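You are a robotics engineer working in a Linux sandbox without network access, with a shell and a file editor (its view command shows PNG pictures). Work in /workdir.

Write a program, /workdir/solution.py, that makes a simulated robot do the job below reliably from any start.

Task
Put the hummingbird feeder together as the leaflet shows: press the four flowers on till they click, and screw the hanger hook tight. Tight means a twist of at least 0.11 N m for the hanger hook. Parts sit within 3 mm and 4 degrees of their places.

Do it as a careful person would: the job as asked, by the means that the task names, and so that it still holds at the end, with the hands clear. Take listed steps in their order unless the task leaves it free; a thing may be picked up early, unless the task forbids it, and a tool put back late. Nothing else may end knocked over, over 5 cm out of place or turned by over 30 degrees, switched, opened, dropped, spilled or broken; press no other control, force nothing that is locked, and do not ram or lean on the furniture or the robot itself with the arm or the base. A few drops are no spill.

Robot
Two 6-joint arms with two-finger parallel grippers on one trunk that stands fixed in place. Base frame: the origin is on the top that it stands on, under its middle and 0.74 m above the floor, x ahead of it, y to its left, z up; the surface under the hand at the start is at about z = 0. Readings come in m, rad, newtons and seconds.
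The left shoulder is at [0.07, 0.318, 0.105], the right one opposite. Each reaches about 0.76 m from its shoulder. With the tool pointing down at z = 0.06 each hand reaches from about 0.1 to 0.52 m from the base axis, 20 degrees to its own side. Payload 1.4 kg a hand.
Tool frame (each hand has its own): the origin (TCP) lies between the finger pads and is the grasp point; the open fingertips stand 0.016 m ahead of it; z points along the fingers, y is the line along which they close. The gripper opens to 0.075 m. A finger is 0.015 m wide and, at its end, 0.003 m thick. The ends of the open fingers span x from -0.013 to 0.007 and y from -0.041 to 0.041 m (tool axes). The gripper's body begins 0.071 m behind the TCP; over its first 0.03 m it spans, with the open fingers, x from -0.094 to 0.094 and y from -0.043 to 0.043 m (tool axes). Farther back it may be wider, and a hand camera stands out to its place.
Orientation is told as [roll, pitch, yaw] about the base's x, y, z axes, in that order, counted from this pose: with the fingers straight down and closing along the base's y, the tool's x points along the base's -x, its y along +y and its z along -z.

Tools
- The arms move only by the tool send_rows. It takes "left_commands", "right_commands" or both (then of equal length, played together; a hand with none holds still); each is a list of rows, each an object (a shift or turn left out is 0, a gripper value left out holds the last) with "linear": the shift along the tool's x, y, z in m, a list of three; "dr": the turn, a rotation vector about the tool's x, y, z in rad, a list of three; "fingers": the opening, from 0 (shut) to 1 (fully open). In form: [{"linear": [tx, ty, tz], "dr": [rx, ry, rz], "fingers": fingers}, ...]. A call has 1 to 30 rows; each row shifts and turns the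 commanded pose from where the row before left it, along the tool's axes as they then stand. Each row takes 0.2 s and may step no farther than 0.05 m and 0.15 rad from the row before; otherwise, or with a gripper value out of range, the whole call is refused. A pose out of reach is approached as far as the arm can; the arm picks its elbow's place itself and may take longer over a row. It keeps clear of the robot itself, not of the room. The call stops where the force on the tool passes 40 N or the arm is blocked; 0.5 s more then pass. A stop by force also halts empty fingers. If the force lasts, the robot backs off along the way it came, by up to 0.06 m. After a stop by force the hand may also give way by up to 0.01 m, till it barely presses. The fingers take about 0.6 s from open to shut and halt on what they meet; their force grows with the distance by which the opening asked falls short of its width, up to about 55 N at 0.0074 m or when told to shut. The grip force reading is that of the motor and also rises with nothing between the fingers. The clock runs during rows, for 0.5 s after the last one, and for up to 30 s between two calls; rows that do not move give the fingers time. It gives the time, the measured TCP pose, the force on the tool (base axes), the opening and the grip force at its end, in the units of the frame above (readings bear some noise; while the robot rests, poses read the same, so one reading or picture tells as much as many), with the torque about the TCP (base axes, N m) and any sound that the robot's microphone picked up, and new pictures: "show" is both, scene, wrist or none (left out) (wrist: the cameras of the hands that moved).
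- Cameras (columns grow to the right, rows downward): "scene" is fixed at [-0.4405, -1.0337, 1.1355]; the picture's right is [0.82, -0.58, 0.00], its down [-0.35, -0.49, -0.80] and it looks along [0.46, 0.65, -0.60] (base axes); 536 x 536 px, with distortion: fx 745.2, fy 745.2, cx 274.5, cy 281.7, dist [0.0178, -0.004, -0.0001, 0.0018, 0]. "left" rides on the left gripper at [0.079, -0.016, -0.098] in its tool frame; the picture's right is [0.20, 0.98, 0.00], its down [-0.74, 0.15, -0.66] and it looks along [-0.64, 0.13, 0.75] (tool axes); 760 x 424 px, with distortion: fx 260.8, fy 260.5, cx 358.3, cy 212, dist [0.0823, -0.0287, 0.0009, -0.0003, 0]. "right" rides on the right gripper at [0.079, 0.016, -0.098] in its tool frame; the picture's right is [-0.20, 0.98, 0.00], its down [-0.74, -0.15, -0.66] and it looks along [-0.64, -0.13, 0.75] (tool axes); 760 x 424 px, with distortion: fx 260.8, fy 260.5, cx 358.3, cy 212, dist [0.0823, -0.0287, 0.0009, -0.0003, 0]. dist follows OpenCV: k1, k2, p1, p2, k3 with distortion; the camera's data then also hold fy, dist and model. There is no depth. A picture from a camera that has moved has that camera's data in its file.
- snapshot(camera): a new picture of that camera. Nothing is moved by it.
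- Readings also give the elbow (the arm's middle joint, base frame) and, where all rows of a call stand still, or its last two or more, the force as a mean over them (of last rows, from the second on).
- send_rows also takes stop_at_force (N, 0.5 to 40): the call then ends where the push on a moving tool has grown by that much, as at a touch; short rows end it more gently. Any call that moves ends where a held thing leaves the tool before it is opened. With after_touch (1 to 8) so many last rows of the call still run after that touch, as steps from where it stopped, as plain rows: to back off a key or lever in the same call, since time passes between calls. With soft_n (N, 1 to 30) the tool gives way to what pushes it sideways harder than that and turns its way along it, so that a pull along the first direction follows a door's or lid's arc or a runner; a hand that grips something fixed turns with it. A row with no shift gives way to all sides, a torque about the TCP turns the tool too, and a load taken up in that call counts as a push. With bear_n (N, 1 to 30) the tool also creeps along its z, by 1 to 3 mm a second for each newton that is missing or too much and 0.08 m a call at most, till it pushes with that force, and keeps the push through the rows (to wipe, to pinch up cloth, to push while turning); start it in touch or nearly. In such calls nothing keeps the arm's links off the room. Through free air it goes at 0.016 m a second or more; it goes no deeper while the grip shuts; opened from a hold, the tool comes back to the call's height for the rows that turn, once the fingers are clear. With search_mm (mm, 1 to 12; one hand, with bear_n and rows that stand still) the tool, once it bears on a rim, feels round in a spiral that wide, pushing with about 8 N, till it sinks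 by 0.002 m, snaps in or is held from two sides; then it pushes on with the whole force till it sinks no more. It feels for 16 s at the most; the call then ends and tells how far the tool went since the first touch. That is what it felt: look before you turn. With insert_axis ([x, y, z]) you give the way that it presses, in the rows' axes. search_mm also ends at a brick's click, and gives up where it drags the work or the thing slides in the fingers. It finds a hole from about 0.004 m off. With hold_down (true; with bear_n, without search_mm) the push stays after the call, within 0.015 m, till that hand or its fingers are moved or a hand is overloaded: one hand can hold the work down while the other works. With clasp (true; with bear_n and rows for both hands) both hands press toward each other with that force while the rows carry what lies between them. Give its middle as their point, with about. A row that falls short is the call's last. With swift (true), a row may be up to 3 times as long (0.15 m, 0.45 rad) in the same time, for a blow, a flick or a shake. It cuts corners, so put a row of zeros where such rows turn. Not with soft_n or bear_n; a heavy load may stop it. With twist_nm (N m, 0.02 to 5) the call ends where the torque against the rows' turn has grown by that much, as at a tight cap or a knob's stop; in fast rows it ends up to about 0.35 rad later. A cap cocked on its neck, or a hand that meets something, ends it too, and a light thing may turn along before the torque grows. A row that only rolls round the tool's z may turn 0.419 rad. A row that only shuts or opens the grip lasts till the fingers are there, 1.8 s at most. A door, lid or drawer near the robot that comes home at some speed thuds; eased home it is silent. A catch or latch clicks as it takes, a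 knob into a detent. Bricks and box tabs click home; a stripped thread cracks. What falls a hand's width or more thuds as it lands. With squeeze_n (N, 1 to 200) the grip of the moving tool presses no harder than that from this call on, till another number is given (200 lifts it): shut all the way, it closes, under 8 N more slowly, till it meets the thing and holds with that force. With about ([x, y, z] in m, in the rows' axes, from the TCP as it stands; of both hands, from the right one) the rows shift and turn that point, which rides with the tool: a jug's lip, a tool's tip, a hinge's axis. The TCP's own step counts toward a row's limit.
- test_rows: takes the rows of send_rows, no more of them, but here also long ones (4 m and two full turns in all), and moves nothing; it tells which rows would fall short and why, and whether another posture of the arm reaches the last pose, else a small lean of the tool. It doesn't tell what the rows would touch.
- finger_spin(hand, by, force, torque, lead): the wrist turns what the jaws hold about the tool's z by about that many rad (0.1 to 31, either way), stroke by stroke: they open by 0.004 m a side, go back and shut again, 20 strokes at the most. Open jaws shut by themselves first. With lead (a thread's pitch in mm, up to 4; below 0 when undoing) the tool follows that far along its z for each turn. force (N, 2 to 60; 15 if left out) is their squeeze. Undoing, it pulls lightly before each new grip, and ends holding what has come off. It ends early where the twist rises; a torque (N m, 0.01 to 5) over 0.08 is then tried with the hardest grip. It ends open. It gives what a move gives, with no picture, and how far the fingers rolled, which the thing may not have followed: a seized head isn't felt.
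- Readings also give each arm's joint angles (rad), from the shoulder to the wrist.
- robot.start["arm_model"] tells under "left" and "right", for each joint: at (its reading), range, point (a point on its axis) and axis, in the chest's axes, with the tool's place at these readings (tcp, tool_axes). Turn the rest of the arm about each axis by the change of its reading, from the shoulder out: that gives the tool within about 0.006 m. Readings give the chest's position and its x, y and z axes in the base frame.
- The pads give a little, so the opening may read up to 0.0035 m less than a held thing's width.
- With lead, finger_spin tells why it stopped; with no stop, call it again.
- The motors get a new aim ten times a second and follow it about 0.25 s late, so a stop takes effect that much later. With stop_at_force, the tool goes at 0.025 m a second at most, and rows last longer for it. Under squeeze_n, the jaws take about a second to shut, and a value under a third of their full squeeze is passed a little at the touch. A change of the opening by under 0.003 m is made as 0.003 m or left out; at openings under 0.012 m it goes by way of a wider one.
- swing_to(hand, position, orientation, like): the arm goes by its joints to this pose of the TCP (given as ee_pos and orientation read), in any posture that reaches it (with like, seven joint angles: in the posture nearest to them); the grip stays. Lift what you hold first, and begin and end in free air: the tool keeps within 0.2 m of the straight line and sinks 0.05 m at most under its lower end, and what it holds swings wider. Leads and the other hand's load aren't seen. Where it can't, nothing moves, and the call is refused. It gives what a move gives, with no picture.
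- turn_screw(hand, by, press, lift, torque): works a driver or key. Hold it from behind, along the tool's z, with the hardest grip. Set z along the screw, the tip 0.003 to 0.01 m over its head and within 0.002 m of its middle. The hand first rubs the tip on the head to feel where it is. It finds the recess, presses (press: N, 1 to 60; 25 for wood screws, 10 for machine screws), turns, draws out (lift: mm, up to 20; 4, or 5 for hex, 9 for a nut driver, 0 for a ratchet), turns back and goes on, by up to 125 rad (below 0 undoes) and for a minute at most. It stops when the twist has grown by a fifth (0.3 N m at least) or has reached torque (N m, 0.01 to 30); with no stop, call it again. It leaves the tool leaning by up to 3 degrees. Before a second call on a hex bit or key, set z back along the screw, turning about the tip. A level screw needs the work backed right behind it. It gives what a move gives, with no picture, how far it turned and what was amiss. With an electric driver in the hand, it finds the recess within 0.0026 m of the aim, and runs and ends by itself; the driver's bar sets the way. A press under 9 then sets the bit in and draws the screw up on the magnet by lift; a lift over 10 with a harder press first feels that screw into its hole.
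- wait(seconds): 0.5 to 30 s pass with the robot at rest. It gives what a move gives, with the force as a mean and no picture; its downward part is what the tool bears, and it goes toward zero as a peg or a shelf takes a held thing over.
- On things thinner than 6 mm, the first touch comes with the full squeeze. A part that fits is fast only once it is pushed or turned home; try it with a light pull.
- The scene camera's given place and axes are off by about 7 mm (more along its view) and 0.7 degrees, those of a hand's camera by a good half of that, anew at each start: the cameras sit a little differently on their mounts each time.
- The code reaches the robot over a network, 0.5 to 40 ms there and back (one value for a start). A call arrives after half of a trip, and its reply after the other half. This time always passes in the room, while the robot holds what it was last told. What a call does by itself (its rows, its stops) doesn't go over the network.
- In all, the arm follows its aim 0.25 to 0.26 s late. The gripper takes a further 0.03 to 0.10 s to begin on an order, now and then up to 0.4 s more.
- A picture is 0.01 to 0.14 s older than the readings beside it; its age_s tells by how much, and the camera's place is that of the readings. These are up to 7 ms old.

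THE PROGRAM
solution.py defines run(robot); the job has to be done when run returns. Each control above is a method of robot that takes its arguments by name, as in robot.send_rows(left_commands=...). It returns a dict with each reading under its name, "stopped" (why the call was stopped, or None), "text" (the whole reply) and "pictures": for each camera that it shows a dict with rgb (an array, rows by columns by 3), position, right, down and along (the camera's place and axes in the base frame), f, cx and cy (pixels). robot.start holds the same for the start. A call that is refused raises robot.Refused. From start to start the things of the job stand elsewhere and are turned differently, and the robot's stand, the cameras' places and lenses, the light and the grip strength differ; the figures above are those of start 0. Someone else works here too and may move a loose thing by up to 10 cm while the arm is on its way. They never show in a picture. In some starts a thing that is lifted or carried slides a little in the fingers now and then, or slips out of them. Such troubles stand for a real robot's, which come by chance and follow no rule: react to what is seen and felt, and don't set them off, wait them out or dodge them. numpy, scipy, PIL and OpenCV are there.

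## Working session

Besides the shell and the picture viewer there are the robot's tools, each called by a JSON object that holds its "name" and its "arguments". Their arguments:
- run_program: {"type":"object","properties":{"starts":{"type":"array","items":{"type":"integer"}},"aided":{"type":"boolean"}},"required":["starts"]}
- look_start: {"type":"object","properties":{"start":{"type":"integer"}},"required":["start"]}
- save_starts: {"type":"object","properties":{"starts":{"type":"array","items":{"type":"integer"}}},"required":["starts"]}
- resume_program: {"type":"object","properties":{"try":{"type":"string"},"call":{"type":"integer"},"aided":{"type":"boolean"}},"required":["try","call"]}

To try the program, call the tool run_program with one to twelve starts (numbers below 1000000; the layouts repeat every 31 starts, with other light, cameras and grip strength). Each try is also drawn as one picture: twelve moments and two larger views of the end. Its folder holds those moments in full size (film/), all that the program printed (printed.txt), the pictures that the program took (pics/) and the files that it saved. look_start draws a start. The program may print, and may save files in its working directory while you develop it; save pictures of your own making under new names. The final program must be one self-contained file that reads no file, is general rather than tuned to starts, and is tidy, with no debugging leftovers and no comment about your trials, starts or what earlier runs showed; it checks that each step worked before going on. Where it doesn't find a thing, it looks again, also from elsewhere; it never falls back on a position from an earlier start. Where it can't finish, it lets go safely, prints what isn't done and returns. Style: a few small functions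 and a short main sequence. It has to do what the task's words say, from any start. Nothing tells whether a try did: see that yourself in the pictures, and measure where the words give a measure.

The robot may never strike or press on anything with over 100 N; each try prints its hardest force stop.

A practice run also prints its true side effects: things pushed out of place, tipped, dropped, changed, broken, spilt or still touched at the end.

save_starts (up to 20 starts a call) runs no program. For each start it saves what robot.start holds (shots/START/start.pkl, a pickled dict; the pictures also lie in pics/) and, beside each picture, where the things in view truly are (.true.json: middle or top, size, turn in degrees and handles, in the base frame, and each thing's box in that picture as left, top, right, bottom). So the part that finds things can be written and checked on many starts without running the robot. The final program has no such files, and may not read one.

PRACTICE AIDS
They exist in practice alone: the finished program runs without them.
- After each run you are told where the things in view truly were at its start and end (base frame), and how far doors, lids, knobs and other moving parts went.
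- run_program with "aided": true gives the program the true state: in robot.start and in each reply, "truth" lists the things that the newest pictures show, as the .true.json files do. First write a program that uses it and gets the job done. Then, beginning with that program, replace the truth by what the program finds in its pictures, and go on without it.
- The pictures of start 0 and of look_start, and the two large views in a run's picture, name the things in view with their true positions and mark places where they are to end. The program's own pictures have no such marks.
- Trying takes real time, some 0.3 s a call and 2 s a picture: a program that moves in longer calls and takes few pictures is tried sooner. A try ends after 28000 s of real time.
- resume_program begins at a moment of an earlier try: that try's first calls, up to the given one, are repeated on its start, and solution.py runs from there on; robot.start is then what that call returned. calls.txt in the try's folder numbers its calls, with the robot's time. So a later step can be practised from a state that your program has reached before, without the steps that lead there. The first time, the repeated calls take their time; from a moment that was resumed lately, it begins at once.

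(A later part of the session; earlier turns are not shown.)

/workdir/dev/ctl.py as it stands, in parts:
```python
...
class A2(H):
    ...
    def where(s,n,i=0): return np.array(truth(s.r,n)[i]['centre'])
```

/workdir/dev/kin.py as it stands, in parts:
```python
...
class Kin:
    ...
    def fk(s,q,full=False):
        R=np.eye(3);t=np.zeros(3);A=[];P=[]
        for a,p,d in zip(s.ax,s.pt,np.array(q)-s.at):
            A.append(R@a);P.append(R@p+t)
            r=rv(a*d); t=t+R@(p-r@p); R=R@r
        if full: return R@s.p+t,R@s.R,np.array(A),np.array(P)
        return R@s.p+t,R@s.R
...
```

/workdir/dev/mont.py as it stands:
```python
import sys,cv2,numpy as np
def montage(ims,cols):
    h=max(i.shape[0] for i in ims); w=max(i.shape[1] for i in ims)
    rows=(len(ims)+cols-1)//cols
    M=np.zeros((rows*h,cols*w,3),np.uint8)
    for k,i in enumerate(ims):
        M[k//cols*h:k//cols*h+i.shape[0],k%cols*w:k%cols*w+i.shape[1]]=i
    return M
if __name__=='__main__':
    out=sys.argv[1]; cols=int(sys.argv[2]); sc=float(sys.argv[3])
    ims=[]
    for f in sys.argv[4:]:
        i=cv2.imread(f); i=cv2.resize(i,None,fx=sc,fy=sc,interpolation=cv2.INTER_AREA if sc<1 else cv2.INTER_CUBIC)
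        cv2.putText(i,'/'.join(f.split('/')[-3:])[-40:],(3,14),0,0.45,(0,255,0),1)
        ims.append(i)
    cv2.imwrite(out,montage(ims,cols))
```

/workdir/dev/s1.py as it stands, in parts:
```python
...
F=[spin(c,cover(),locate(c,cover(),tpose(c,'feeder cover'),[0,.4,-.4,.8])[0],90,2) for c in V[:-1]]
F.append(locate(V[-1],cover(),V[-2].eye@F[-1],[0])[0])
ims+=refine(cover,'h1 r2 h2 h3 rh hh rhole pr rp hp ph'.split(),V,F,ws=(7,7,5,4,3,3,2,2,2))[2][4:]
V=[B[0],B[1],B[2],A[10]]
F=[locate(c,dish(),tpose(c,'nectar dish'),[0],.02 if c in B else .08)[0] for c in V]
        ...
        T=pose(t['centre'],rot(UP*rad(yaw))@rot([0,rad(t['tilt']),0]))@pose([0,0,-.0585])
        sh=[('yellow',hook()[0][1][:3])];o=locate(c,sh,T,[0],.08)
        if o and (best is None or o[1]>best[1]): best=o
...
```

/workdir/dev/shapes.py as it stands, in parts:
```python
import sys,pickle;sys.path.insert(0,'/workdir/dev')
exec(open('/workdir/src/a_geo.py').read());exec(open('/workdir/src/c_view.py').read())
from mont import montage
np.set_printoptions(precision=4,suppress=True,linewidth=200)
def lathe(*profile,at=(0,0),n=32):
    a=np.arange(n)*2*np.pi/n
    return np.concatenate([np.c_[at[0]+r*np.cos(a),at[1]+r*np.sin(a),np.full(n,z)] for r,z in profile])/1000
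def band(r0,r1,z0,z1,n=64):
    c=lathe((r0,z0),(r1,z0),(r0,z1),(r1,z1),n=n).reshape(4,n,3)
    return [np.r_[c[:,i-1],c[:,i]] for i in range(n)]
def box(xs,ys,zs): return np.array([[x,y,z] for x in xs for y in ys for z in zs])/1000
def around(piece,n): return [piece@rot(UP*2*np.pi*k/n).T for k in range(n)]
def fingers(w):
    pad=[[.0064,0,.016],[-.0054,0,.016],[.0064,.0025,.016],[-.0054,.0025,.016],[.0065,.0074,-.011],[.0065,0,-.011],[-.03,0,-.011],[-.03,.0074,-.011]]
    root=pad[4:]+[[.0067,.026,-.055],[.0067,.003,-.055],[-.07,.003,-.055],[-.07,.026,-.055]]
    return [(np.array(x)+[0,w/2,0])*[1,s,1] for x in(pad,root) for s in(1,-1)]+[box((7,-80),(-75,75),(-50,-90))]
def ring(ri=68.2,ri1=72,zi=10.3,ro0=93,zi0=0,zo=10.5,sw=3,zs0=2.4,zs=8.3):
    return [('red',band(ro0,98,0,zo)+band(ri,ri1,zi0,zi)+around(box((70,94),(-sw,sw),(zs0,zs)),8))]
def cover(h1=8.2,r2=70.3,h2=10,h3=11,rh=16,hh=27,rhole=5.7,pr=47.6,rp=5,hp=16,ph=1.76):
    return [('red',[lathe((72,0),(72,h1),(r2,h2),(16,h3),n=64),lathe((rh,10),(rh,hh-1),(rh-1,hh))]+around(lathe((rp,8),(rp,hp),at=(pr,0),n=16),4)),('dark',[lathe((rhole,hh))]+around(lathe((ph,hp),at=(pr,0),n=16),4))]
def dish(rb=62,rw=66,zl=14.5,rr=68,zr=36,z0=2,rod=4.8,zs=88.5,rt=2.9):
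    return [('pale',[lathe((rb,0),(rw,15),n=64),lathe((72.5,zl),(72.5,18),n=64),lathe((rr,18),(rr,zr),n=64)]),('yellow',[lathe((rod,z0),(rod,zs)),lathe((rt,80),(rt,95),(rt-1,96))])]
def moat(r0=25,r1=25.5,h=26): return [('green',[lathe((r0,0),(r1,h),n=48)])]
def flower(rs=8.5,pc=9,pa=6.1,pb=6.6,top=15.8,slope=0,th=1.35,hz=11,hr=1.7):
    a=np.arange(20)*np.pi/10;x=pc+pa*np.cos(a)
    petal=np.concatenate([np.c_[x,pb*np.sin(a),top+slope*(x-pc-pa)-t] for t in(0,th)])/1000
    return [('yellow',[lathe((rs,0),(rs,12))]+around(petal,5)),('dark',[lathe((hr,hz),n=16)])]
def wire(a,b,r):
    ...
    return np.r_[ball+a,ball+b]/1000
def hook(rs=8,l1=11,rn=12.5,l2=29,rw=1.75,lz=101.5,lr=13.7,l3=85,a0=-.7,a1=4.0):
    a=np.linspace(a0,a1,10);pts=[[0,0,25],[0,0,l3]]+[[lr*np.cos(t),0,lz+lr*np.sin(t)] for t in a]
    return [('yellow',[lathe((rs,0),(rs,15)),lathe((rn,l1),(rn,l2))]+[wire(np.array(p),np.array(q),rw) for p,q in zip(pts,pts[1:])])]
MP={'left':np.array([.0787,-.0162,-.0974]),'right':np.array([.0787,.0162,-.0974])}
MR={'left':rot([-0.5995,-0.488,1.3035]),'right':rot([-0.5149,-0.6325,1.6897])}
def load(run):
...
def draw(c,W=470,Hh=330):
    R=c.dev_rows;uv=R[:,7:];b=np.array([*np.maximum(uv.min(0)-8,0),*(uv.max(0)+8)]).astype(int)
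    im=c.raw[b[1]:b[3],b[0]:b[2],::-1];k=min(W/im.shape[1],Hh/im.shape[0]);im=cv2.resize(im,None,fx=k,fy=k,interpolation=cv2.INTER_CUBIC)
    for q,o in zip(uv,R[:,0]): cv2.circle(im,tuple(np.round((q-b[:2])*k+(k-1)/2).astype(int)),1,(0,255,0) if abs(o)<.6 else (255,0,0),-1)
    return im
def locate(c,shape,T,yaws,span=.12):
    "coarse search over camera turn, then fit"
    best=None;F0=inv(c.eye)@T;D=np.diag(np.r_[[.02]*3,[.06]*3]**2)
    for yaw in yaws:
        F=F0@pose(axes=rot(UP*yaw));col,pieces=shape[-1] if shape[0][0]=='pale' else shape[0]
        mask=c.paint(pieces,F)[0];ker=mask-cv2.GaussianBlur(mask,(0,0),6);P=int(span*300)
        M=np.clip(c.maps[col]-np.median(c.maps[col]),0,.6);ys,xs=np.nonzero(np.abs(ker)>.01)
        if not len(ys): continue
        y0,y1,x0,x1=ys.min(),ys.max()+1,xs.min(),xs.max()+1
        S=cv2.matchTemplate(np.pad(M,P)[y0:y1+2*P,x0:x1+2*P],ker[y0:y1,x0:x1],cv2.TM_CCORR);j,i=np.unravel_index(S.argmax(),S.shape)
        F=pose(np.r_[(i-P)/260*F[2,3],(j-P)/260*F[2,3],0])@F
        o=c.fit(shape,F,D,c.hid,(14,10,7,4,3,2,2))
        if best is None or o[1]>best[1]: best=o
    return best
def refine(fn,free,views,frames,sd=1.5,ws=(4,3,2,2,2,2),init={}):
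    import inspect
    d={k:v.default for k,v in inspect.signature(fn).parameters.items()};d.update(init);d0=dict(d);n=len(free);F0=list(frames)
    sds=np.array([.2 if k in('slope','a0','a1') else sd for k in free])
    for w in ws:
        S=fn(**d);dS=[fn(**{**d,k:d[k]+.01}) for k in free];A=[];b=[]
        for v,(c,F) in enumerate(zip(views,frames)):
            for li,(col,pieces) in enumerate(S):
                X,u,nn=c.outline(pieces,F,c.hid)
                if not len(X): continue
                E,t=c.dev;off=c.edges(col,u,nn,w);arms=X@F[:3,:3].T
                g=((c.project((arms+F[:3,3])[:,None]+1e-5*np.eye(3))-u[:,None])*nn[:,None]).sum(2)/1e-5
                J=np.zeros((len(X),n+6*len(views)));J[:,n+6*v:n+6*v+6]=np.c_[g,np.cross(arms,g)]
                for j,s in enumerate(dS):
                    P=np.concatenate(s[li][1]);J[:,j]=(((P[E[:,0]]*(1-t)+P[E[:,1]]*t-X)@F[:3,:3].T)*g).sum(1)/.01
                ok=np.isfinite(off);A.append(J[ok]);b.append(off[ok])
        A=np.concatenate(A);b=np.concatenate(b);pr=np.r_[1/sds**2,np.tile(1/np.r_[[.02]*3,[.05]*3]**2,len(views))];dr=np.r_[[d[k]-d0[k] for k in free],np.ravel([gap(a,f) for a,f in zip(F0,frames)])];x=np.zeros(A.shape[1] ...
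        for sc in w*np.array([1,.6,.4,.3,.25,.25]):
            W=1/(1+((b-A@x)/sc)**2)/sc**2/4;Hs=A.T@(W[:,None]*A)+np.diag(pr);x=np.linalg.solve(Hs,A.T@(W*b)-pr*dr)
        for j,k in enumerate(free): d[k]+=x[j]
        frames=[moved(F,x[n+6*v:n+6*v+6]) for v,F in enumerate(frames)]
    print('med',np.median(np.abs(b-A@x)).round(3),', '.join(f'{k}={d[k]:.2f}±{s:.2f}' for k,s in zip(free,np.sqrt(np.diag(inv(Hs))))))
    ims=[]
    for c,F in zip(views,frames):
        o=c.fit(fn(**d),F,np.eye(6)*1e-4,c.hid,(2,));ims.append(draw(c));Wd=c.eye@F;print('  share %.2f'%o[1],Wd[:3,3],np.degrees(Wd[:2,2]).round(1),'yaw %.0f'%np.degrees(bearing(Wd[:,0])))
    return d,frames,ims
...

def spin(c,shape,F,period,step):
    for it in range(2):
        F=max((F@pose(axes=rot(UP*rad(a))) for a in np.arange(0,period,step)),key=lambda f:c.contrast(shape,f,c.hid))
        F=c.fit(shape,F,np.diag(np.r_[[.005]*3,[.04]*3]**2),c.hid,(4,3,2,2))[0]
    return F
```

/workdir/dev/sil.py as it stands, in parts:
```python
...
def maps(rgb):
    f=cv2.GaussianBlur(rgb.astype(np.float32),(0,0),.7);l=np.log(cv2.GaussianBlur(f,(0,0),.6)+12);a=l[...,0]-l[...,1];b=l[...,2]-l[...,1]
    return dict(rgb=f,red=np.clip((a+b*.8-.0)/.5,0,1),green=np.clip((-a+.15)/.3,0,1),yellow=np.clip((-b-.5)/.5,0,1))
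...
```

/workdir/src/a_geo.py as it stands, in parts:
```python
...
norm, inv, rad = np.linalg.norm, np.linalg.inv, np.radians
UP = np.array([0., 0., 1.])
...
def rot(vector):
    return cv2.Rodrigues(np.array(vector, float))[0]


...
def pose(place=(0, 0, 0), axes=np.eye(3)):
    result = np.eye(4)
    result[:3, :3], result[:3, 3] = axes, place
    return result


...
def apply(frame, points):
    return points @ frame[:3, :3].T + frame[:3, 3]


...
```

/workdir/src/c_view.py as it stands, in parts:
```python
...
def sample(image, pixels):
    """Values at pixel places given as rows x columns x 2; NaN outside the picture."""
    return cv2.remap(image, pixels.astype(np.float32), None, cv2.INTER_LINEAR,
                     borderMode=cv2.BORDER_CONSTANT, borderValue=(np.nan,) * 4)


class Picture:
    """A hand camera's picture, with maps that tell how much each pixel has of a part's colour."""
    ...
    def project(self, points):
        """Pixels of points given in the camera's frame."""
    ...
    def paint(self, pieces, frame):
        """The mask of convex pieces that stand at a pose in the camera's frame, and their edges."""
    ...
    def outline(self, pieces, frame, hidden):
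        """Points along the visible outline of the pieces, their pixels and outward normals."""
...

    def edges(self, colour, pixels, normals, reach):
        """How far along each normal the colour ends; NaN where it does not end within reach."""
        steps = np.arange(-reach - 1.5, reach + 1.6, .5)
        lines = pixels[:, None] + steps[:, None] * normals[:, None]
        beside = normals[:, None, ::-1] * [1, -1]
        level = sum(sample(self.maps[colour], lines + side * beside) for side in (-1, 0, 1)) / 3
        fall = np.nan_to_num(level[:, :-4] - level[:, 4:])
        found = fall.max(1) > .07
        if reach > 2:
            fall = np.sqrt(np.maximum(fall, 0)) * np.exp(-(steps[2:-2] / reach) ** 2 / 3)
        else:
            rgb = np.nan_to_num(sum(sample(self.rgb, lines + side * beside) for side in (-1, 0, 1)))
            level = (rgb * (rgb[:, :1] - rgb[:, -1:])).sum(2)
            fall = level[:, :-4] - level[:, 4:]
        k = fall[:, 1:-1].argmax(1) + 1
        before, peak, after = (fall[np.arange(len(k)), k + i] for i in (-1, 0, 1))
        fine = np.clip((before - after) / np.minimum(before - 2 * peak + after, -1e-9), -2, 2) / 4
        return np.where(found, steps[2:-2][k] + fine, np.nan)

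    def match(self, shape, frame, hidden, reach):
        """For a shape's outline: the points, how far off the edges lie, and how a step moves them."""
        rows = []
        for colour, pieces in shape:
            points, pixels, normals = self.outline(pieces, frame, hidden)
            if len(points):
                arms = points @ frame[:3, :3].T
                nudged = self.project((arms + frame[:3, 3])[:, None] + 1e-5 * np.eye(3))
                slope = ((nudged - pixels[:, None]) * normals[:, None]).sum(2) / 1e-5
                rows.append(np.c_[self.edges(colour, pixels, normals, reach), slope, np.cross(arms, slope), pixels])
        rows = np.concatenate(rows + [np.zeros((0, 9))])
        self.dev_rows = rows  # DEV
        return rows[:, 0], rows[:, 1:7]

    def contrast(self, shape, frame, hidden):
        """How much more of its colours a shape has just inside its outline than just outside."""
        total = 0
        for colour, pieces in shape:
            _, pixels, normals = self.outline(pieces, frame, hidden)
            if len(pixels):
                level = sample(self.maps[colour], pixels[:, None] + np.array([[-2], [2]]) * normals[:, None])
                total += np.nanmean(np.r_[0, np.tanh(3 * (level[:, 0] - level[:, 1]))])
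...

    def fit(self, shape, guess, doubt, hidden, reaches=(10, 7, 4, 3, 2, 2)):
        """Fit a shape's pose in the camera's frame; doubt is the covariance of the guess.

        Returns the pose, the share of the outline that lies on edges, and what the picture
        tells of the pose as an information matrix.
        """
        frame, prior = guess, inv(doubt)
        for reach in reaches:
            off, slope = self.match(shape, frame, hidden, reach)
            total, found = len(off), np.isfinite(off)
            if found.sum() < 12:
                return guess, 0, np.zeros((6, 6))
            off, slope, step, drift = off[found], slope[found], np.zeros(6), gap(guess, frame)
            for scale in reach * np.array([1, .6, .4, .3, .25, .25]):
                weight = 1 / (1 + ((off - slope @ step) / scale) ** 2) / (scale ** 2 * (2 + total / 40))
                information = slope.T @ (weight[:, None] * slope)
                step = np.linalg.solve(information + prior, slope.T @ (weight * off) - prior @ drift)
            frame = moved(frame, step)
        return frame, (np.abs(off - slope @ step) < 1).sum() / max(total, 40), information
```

View /workdir/dev/a.png

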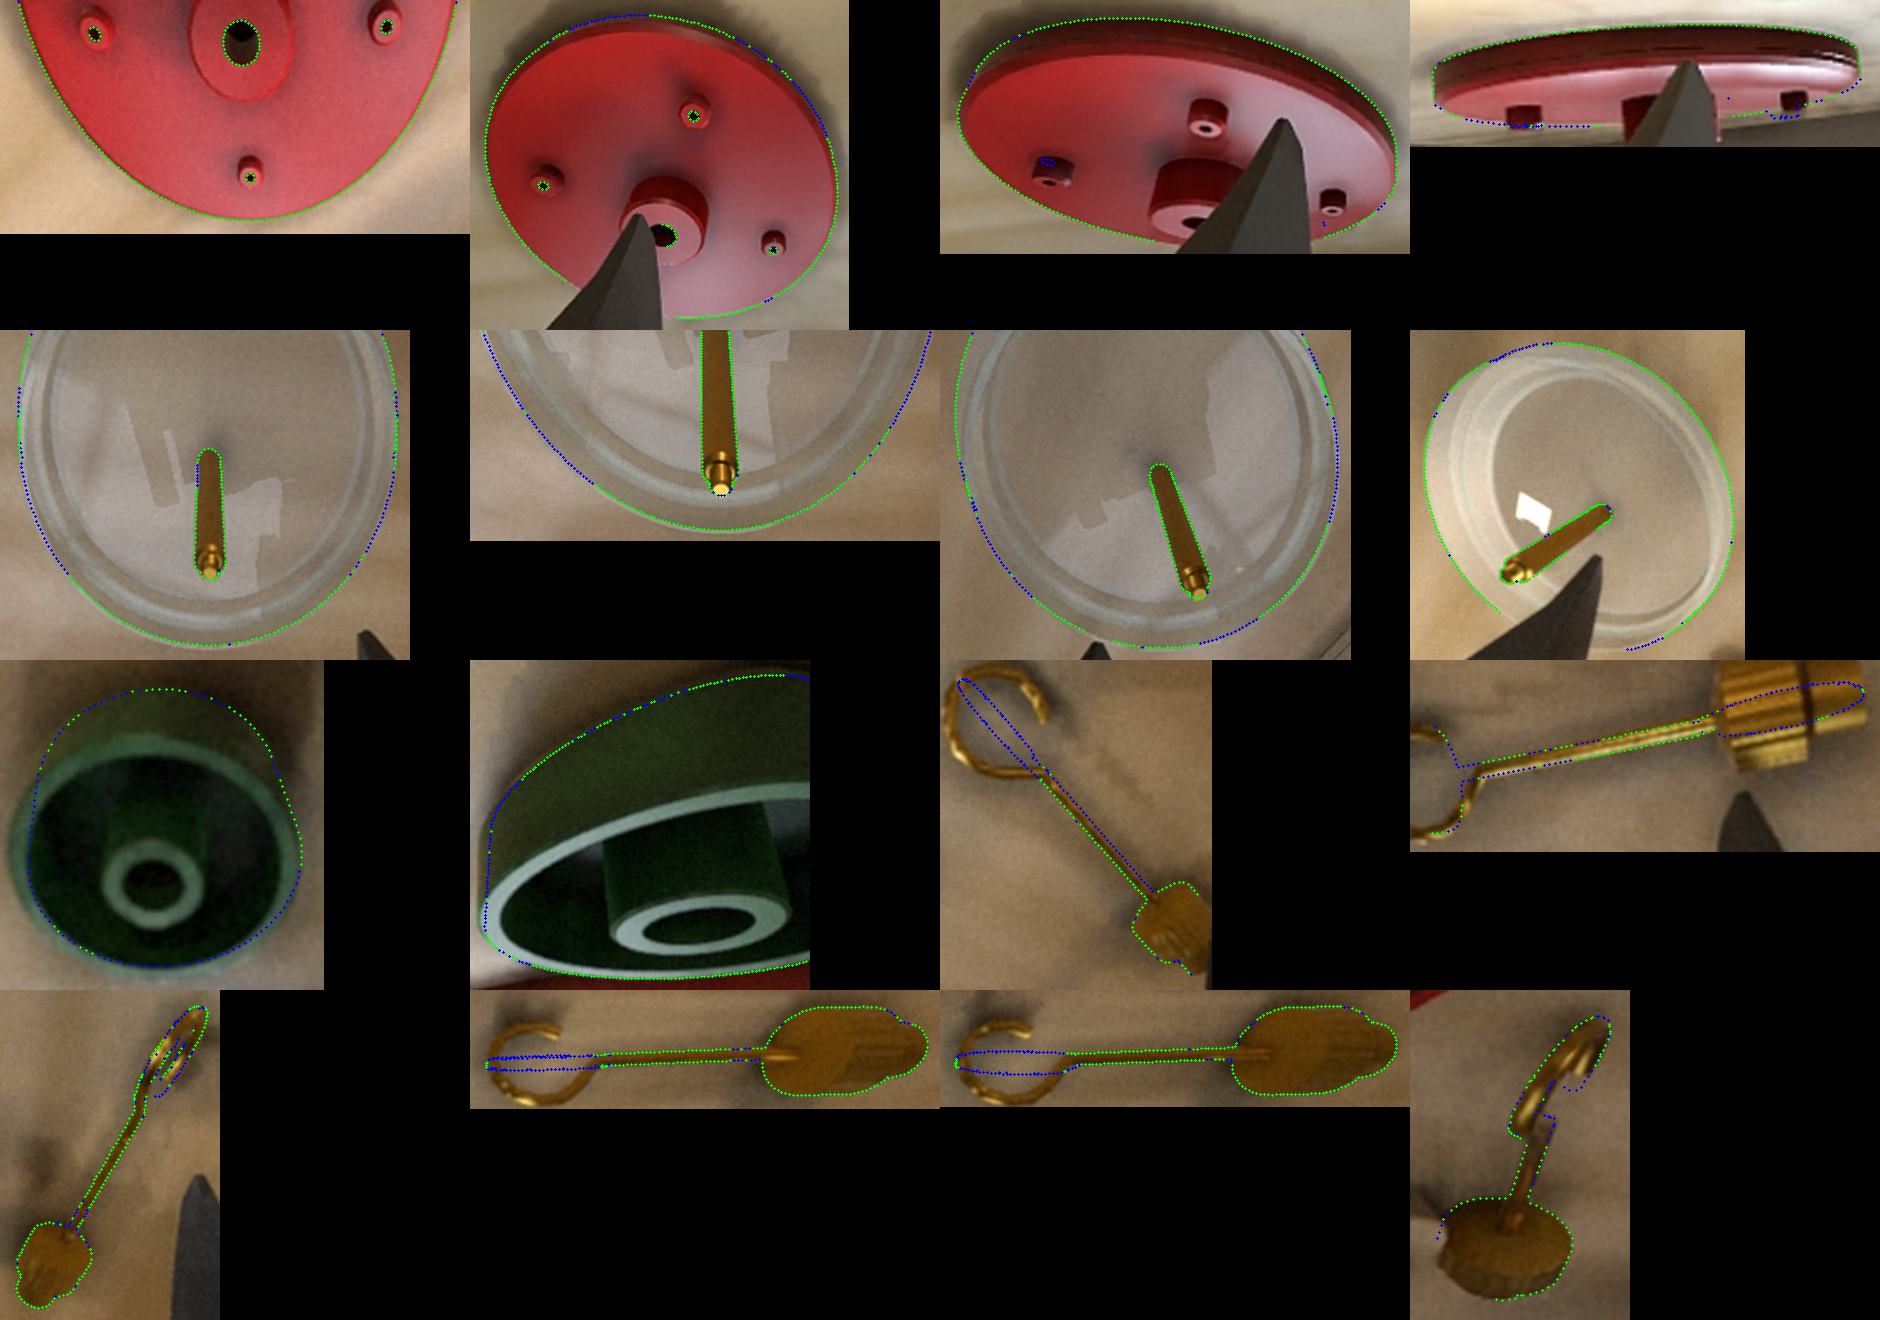

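```bash
cd /workdir; python - <<'E'
p='/workdir/src/c_view.py';s=open(p).read()
a=s.index("    def edges(self");
s=s[:a]+'''    def edges(self, colour, pixels, normals, reach):
        """How far along each normal the colour ends; NaN where it does not end within reach."""
        steps = np.arange(-reach - 1.5, reach + 1.6, .5)
        lines = pixels[:, None] + steps[:, None] * normals[:, None]
        beside = normals[:, None, ::-1] * [1, -1]
        level = sum(sample(self.maps[colour], lines + side * beside) for side in (-1, 0, 1)) / 3
        fall = np.maximum(np.nan_to_num(level[:, :-4] - level[:, 4:]), 0)
        found = fall.max(1) > .06
        fall = np.sqrt(fall) * np.exp(-(steps[2:-2] / max(reach, 4)) ** 2 / 3)
        if reach <= 2:
            rgb = np.nan_to_num(sum(sample(self.rgb, lines + side * beside) for side in (-1, 0, 1)))
            level = (rgb * (rgb[:, :1] - rgb[:, -1:])).sum(2)
            fall = fall * (level[:, :-4] - level[:, 4:])
        k = fall[:, 1:-1].argmax(1) + 1
        before, peak, after = (fall[np.arange(len(k)), k + i] for i in (-1, 0, 1))
        fine = np.clip((before - after) / np.minimum(before - 2 * peak + after, -1e-9), -2, 2) / 4
        return np.where(found, steps[2:-2][k] + fine, np.nan)

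    def spot(self, rim, reach):
        """The shift in pixels that brings a hole's rim onto a dark spot; NaN if there is none."""
        steps = np.linspace(-reach, reach, 21)
        shifts = np.stack(np.meshgrid(steps, steps), -1).reshape(-1, 1, 2)
        spokes = rim - rim.mean(0)
        margin = spokes * (.2 + 1 / norm(spokes, axis=1, keepdims=True))
        inner, outer = (sample(self.maps['dark'], rim + shifts + side * margin) for side in (-1, 1))
        score = np.nan_to_num((inner - outer).mean(1) + (inner.min(1) - outer.max(1)))
        return shifts[score.argmax(), 0] if score.max() > .15 else np.full(2, np.nan)

    def match(self, shape, frame, hidden, reach):
        """How far the picture's features lie from a shape's, and how a step of its pose moves them."""
        rows = [np.zeros((0, 8))]
        for colour, pieces in shape.layers:
            points, pixels, normals = self.outline(pieces, frame, hidden)
            if len(points):
                rows.append(np.c_[points, normals, self.edges(colour, pixels, normals, reach), pixels])
        for hole in shape.holes:
            rim = self.project(apply(frame, hole))
            if (sample(hidden, rim[None]) < .5).all():
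                found = np.c_[[hole.mean(0)] * 2, np.eye(2), self.spot(rim, reach), [rim.mean(0)] * 2]
                rows.append(np.tile(found, (8, 1)))
        rows = np.concatenate(rows)
        self.dev_rows = rows  # DEV
        arms = rows[:, :3] @ frame[:3, :3].T
        nudged = self.project((arms + frame[:3, 3])[:, None] + 1e-5 * np.eye(3))
        slope = ((nudged - rows[:, None, 6:]) * rows[:, None, 3:5]).sum(2) / 1e-5
        return rows[:, 5], np.c_[slope, np.cross(arms, slope)]

'''+s[s.index("    def fit(self"):]
open(p,'w').write(s)
p='/workdir/dev/shapes.py';s=open(p).read()
s=s.replace("def lathe(","from collections import namedtuple\nShape=namedtuple('Shape','layers holes')\ndef lathe(",1)
s=s.replace("return [('red',band(ro0,98,0,zo)+band(ri,ri1,zi0,zi)+around(box((70,94),(-sw,sw),(zs0,zs)),8))]","return Shape([('red',band(ro0,98,0,zo)+band(ri,ri1,zi0,zi)+around(box((70,94),(-sw,sw),(zs0,zs)),8))],[])")
s=s.replace("return [('red',[lathe((72,0)","return Shape([('red',[lathe((72,0)").replace(",('dark',[lathe((rhole,hh))]+around(lathe((ph,hp),at=(pr,0),n=16),4))]","],[lathe((rhole,hh),n=12)]+around(lathe((ph,hp),at=(pr,0),n=12),4))")
s=s.replace("return [('pale',","return Shape([('pale',").replace("(rt-1,96))])]","(rt-1,96))])],[])")
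s=s.replace("def moat(r0=25,r1=25.5,h=26): return [('green',[lathe((r0,0),(r1,h),n=48)])]","def moat(r0=25,r1=25.5,h=26,hz=26): return Shape([('green',[lathe((r0,0),(r1,h),n=48)])],[lathe((5.7,hz),n=12)])")
s=s.replace("return [('yellow',[lathe((rs,0),(rs,12))]+around(petal,5)),('dark',[lathe((hr,hz),n=16)])]","return Shape([('yellow',[lathe((rs,0),(rs,12))]+around(petal,5))],[lathe((hr,hz),n=12)])")
s=s.replace("return [('yellow',[lathe((rs,0),(rs,15))","return Shape([('yellow',[lathe((rs,0),(rs,15))").replace("zip(pts,pts[1:])])]","zip(pts,pts[1:])])],[])")
s=s.replace("uv=R[:,7:]","uv=R[:,6:]").replace("zip(uv,R[:,0])","zip(uv,R[:,5])").replace("shape[-1] if shape[0][0]=='pale' else shape[0]","shape.layers[-1]")
s=s.replace("hp=16","hp=18").replace("hh=27","hh=28.6").replace("rs=8,l1=11,rn=12.5,l2=29,rw=1.75,lz=101.5,lr=13.7,l3=85,a0=-.7,a1=4.0","rs=8,l1=12.5,rn=12.4,l2=27,rw=1.6,lz=101.5,lr=14,l3=84,a0=-.8,a1=4.0")
s=s.replace("enumerate(S):","enumerate(S.layers):").replace("P=np.concatenate(s[li][1])","P=np.concatenate(s.layers[li][1])")
s=s.replace("        A=np.concatenate(A);b=","""            for hi,hole in enumerate(S.holes):
                rim=c.project(apply(F,hole))
                if not (sample(c.hid,rim[None])<.5).all(): continue
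                off=c.spot(rim,w);X=hole.mean(0);arm=F[:3,:3]@X;g=((c.project(arm+F[:3,3]+1e-5*np.eye(3))-c.project(arm+F[:3,3]))/1e-5).T
                J=np.zeros((2,n+6*len(views)));J[:,n+6*v:n+6*v+6]=np.c_[g,np.cross(arm,g)]
                for j,s in enumerate(dS): J[:,j]=g@F[:3,:3]@(s.holes[hi].mean(0)-X)/.01
                if np.isfinite(off[0]): A.append(np.tile(J,(8,1)));b.append(np.tile(off,8))
        A=np.concatenate(A);b=""")
s=s[:s.index("def spin(")]+'''def spin(c,shape,F,period,step):
    return max((c.fit(shape,F@pose(axes=rot(UP*rad(a))),np.diag(np.r_[[.005]*3,[.05]*3]**2),c.hid,(8,5,3,2,2)) for a in np.arange(0,period,step)),key=lambda o:o[1])[0]
'''
open(p,'w').write(s)
p='/workdir/dev/s1.py';s=open(p).read()
s=s.replace("90,2)","90,7.5)").replace("360,10)","360,20)").replace("sh=[('yellow',hook()[0][1][:3])];o=locate(c,sh,T,[0],.08)","o=locate(c,hook(),T,[0,1.57,3.14,4.7],.08)").replace("'r0 h'","'r0 h hz'").replace("h3 rh hh rhole pr rp hp ph","hh pr rp hp").replace("ws=(7,7,5,4,3,3,2,2,2)","ws=(4,3,3,2,2,2)")
open(p,'w').write(s)
E
time python dev/s1.py
```

```text
med 0.096 h1=8.81±0.30, r2=69.32±0.66, h2=10.99±0.54, hh=27.98±0.27, pr=47.64±0.07, rp=4.87±0.68, hp=18.21±0.20
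  share 0.98 [ 0.4024 -0.4684 -0.0036] [-0.   0.1] yaw 47
  share 1.00 [ 0.4019 -0.4678 -0.0032] [0.2 0.1] yaw 137
  share 1.00 [ 0.4    -0.4708 -0.0032] [0.6 0.5] yaw 47
  share 1.00 [ 0.3995 -0.4711 -0.005 ] [0.5 0.5] yaw 48
  share 1.00 [ 0.3811 -0.4558 -0.0035] [0.6 0.5] yaw 54
  share 0.92 [ 0.469  -0.3177 -0.0036] [-0.3 -1.5] yaw 151
  share 0.99 [ 0.4708 -0.3661 -0.0049] [-0.5 -2.1] yaw 152
  share 0.71 [ 0.4761 -0.3696 -0.0047] [-0.5 -2.8] yaw 150
med 0.235 rb=62.00±1.50, rw=66.00±1.50, zl=14.35±1.02, rr=67.70±0.14, zr=38.36±0.63, z0=2.30±0.79, rod=4.59±0.04, zs=88.73±0.41, rt=2.58±0.18
  share 0.88 [ 0.3034 -0.2196 -0.0047] [-0.1  0.1] yaw 62
  share 0.81 [ 0.3037 -0.22   -0.003 ] [-0.7  0.2] yaw 62
  share 0.88 [ 0.3029 -0.2205 -0.0046] [-0.3  0.7] yaw 62
  share 0.96 [ 0.1928 -0.0186  0.0021] [-1.1  3.3] yaw -109
med 0.281 r0=24.43±0.18, h=21.92±0.40, hz=24.45±0.26
  share 0.79 [0.2099 0.2279 0.0021] [-2.1 -0.4] yaw -77
  share 0.84 [0.2098 0.2279 0.0018] [-0.3 -1.1] yaw -78
  share 0.73 [0.2078 0.2223 0.0063] [0.3 2.1] yaw -77
  share 0.94 [0.2121 0.2308 0.001 ] [-1.6 -0.1] yaw -78
med 0.272 rs=7.72±0.17, l1=12.20±0.30, rn=12.39±0.24, l2=26.23±0.51, rw=1.79±0.04, lz=101.74±1.86, lr=13.33±0.27, l3=84.56±1.55, a0=-0.80±0.02, a1=3.73±0.02
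  share 0.88 [0.2401 0.4309 0.0176] [-14. -55.] yaw -14
  share 0.83 [0.2392 0.427  0.0138] [-18.  -54.4] yaw -18
  share 0.97 [0.226  0.4416 0.0151] [-10.4 -56.3] yaw -15
  share 0.93 [0.23   0.426  0.0108] [ -9.7 -56.5] yaw -11
  share 0.93 [0.2289 0.4259 0.0119] [ -9.7 -56.5] yaw -11
  share 0.81 [0.4115 0.2417 0.0053] [-38.5 -42.3] yaw 136
real	0m14.300s
user	0m14.575s
sys	0m0.484s
```

View /workdir/dev/a.png

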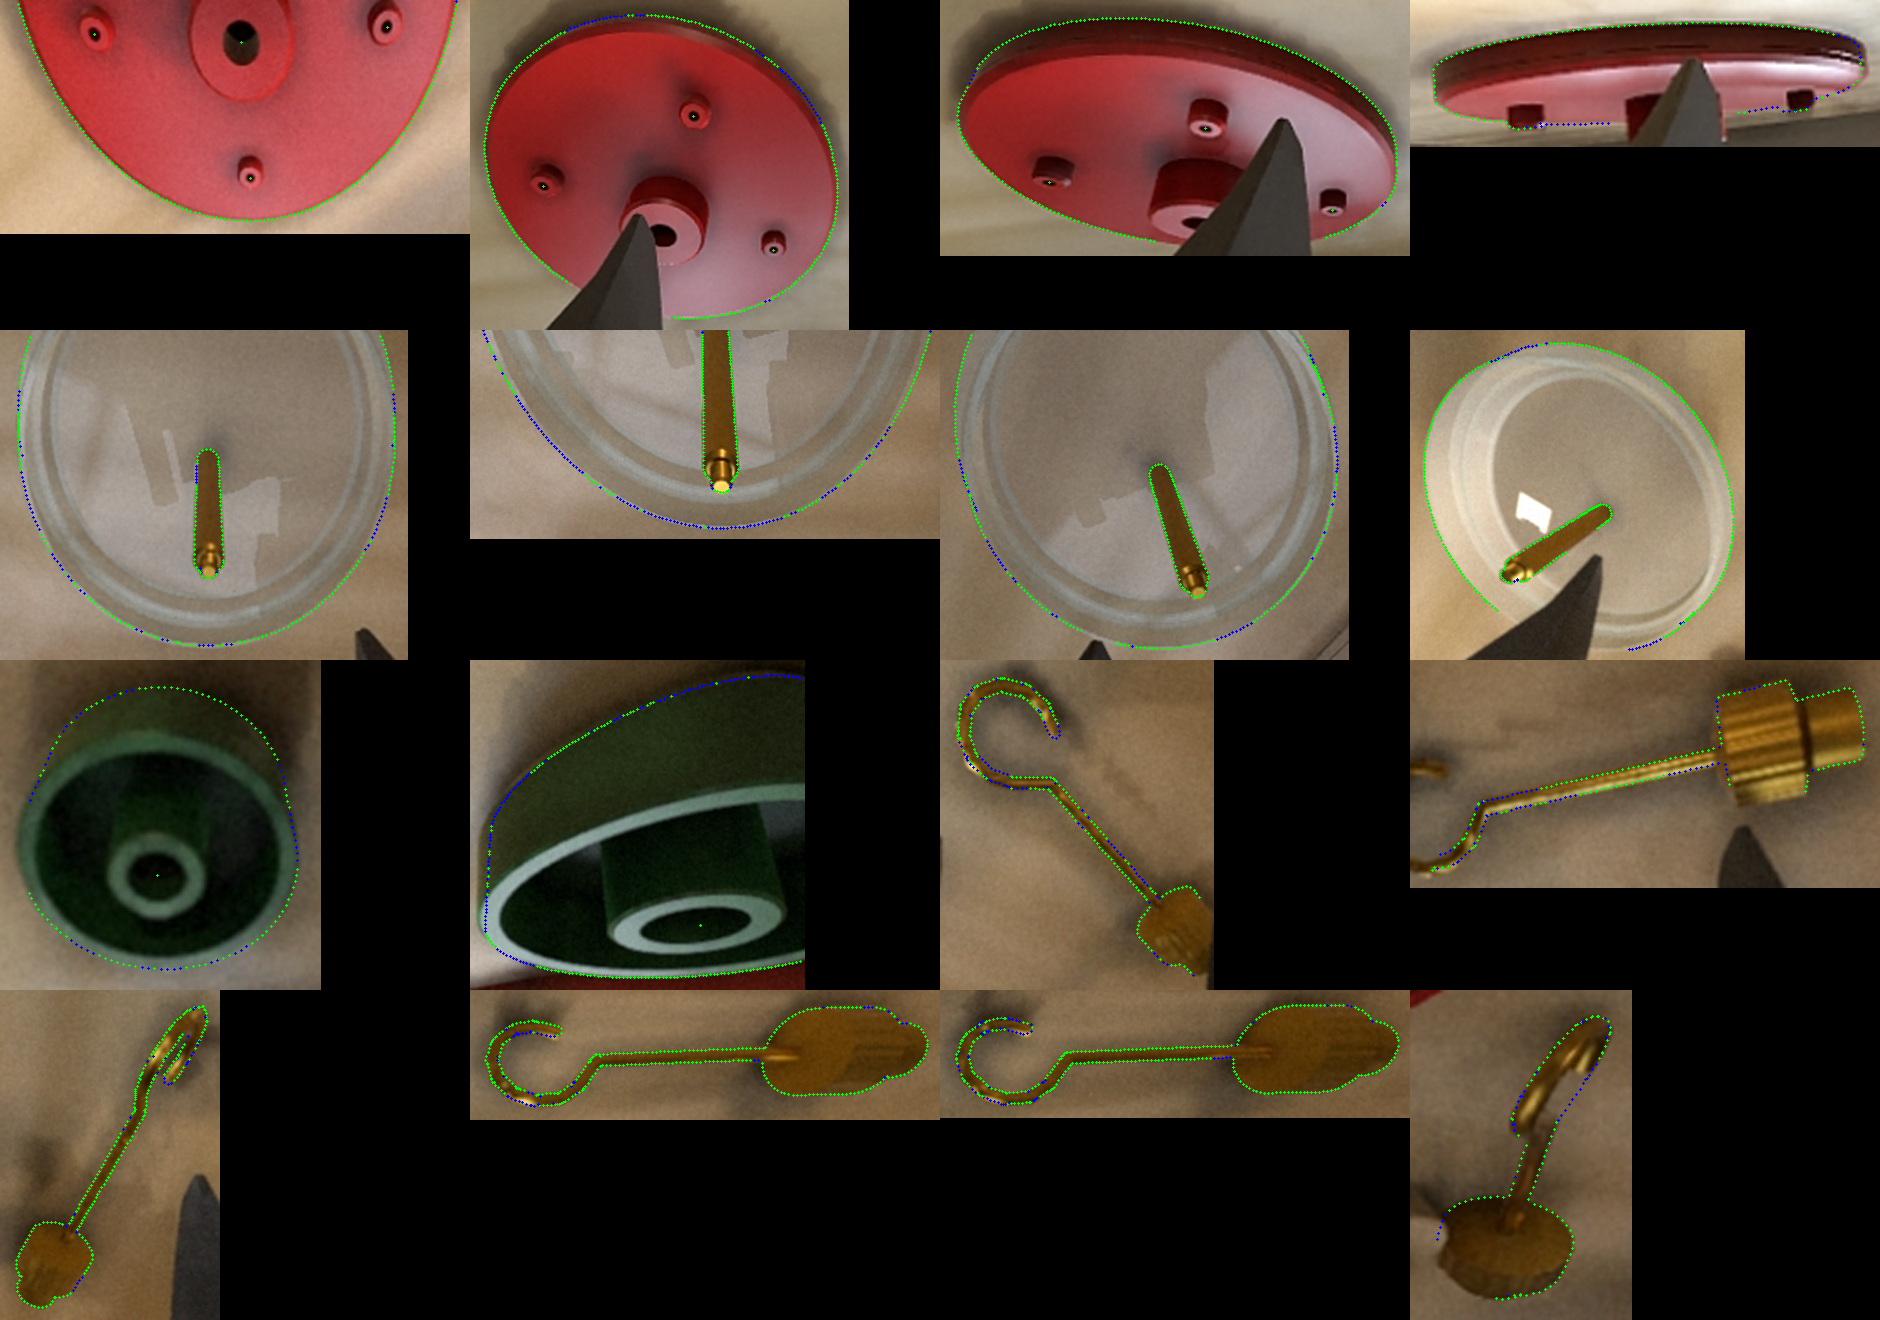

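```bash
cd /workdir; cat > dev/s3.py <<'E'
from shapes import *
from kin import Kin
d=pickle.load(open('shots/1/start.pkl','rb'));h='left';k=Kin(d,h);c=Picture(d['pictures'][h]);m=pose(MP[h],MR[h])
hid=cv2.dilate(c.paint(fingers(.075),inv(m))[0],np.ones((15,15)));hid[:8]=1;hid[:,:8]=1;hid[:,-8:]=1
rs,azs=np.meshgrid(np.arange(.08,.73,.04),rad(np.arange(-120,120,4)),indexing='ij');G=np.stack([.06+rs*np.cos(azs),.3+rs*np.sin(azs),0*rs],-1)
body=np.r_[box((94,-94),(-45,45),(-71,-100)),box((7,-7),(-41,41),(16,)),box((100,),(-45,20),(-80,-130)),box((-80,0),(-45,45),(-200,))]
rng=np.random.default_rng(0);out=[]
def ev(q):
    T=pose(*k.fk(q));B=apply(T,body);E=T@m
    rmax=norm(B[:,:2]-[.06,.3],axis=1).max();zmin=B[:,2].min()
    C=apply(inv(E),G);ok=(sample(hid,c.project(C))<.5)&(C[...,2]>.05)
    v=G-E[:3,3];dist=norm(v,axis=-1);ok&=(-v[...,2]/dist>.45)
    w=ok.sum(1)*4;return np.minimum(w,70).mean()+np.minimum(w,50).min()*.5,rmax,zmin,E,w,ok,T
for i in range(40000):
    q=np.r_[0,rng.uniform(k.rng[1:,0]+.08,k.rng[1:,1]-.08)]
    p,R=k.fk(q)
    if R[2,2]>-.2 or p[2]<.15 or norm(p[:2]-[.06,.3])>.3 or p[0]<.1: continue
    o=ev(q)
    if o[1]<.3 and o[2]>.14: out.append((o[0],q))
out.sort(key=lambda o:-o[0])
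for s,q in out[:12]:
    o=ev(q);print(round(s),q.round(2),'rmax %.2f zmin %.2f'%o[1:3],'eye',o[3][:3,3].round(2),'tcp',o[6][:3,3].round(2),o[4][::2],[int(np.degrees(azs[i][o[5][i]].mean())) if o[5][i].any() else None for i in(1,5,10,15)])
print(k.rng.T,k.ax[0])
E
time python dev/s3.py
```

```text
94 [ 0.   -0.62  1.51  1.3   1.1   1.77] rmax 0.25 zmin 0.37 eye [0.17 0.16 0.51] tcp [0.25 0.19 0.41] [96 84 68 64 88 88 76 68 64] [-62, -52, -26, -12]
92 [ 0.   -1.27  2.05  1.19  1.11  1.68] rmax 0.17 zmin 0.28 eye [0.04 0.16 0.39] tcp [0.15 0.19 0.32] [92 76 68 60 84 76 72 64 56] [-56, -50, -15, -10]
88 [ 0.   -1.    1.97  1.4   0.84  1.14] rmax 0.19 zmin 0.26 eye [0.03 0.17 0.38] tcp [0.13 0.16 0.3 ] [228  92  76  48  72  68  64  60  48] [-44, -62, -32, -28]
87 [ 0.   -1.25  1.79  1.3   1.61  1.71] rmax 0.15 zmin 0.33 eye [0.06 0.18 0.42] tcp [0.14 0.26 0.37] [168 104  88  68  52  44  72  68  68] [19, -6, 4, 24]
86 [ 0.   -0.59  1.64  1.37  1.31  1.06] rmax 0.25 zmin 0.28 eye [0.15 0.17 0.39] tcp [0.25 0.22 0.32] [100 124 120 116  56  48  56  64  60] [10, 27, -2, 6]
86 [ 0.   -0.91  1.43  1.45  1.7   1.73] rmax 0.14 zmin 0.38 eye [0.1  0.19 0.48] tcp [0.17 0.28 0.42] [160 140 100  76  52  44  68  68  68] [38, 4, 12, 32]
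85 [ 0.   -0.45  1.95  1.3   0.32  0.96] rmax 0.26 zmin 0.26 eye [0.15 0.2  0.41] tcp [0.21 0.13 0.32] [56 56 56 52 56 76 68 64 60] [-62, -82, -68, -59]
85 [ 0.   -0.86  1.82  1.37  1.6   1.54] rmax 0.21 zmin 0.26 eye [0.16 0.18 0.38] tcp [0.22 0.26 0.3 ] [188 176  68  48  68  72  64  60  44] [26, 2, 26, 28]
84 [ 0.   -0.89  1.94  1.33  0.76  1.4 ] rmax 0.21 zmin 0.28 eye [0.08 0.16 0.42] tcp [0.16 0.15 0.32] [76 80 64 92 88 72 68 64 36] [-82, -74, -42, -32]
84 [ 0.   -1.05  1.58  1.42  2.17  1.97] rmax 0.13 zmin 0.36 eye [0.12 0.25 0.47] tcp [0.14 0.36 0.41] [112  96  84  80  56  40  72  68  68] [60, 36, 38, 60]
82 [ 0.   -0.81  1.49  1.33  1.06  1.46] rmax 0.19 zmin 0.38 eye [0.06 0.16 0.49] tcp [0.17 0.18 0.43] [144 124  84  76  56  44  40  68  64] [6, -34, -32, -12]
82 [ 0.   -0.72  1.68  1.33  1.66  1.5 ] rmax 0.24 zmin 0.29 eye [0.19 0.18 0.4 ] tcp [0.25 0.27 0.33] [152 160 128  60  44  56  64  64  60] [38, 31, 22, 30]
[[-2.5831 -1.5359  0.0349 -1.5359  0.0349 -2.0595]
 [ 3.0194  2.0595  3.0543  1.5359  3.1067  2.0595]] [ 0.  0. -1.]
real	0m3.631s
user	0m3.731s
sys	0m0.048s
```

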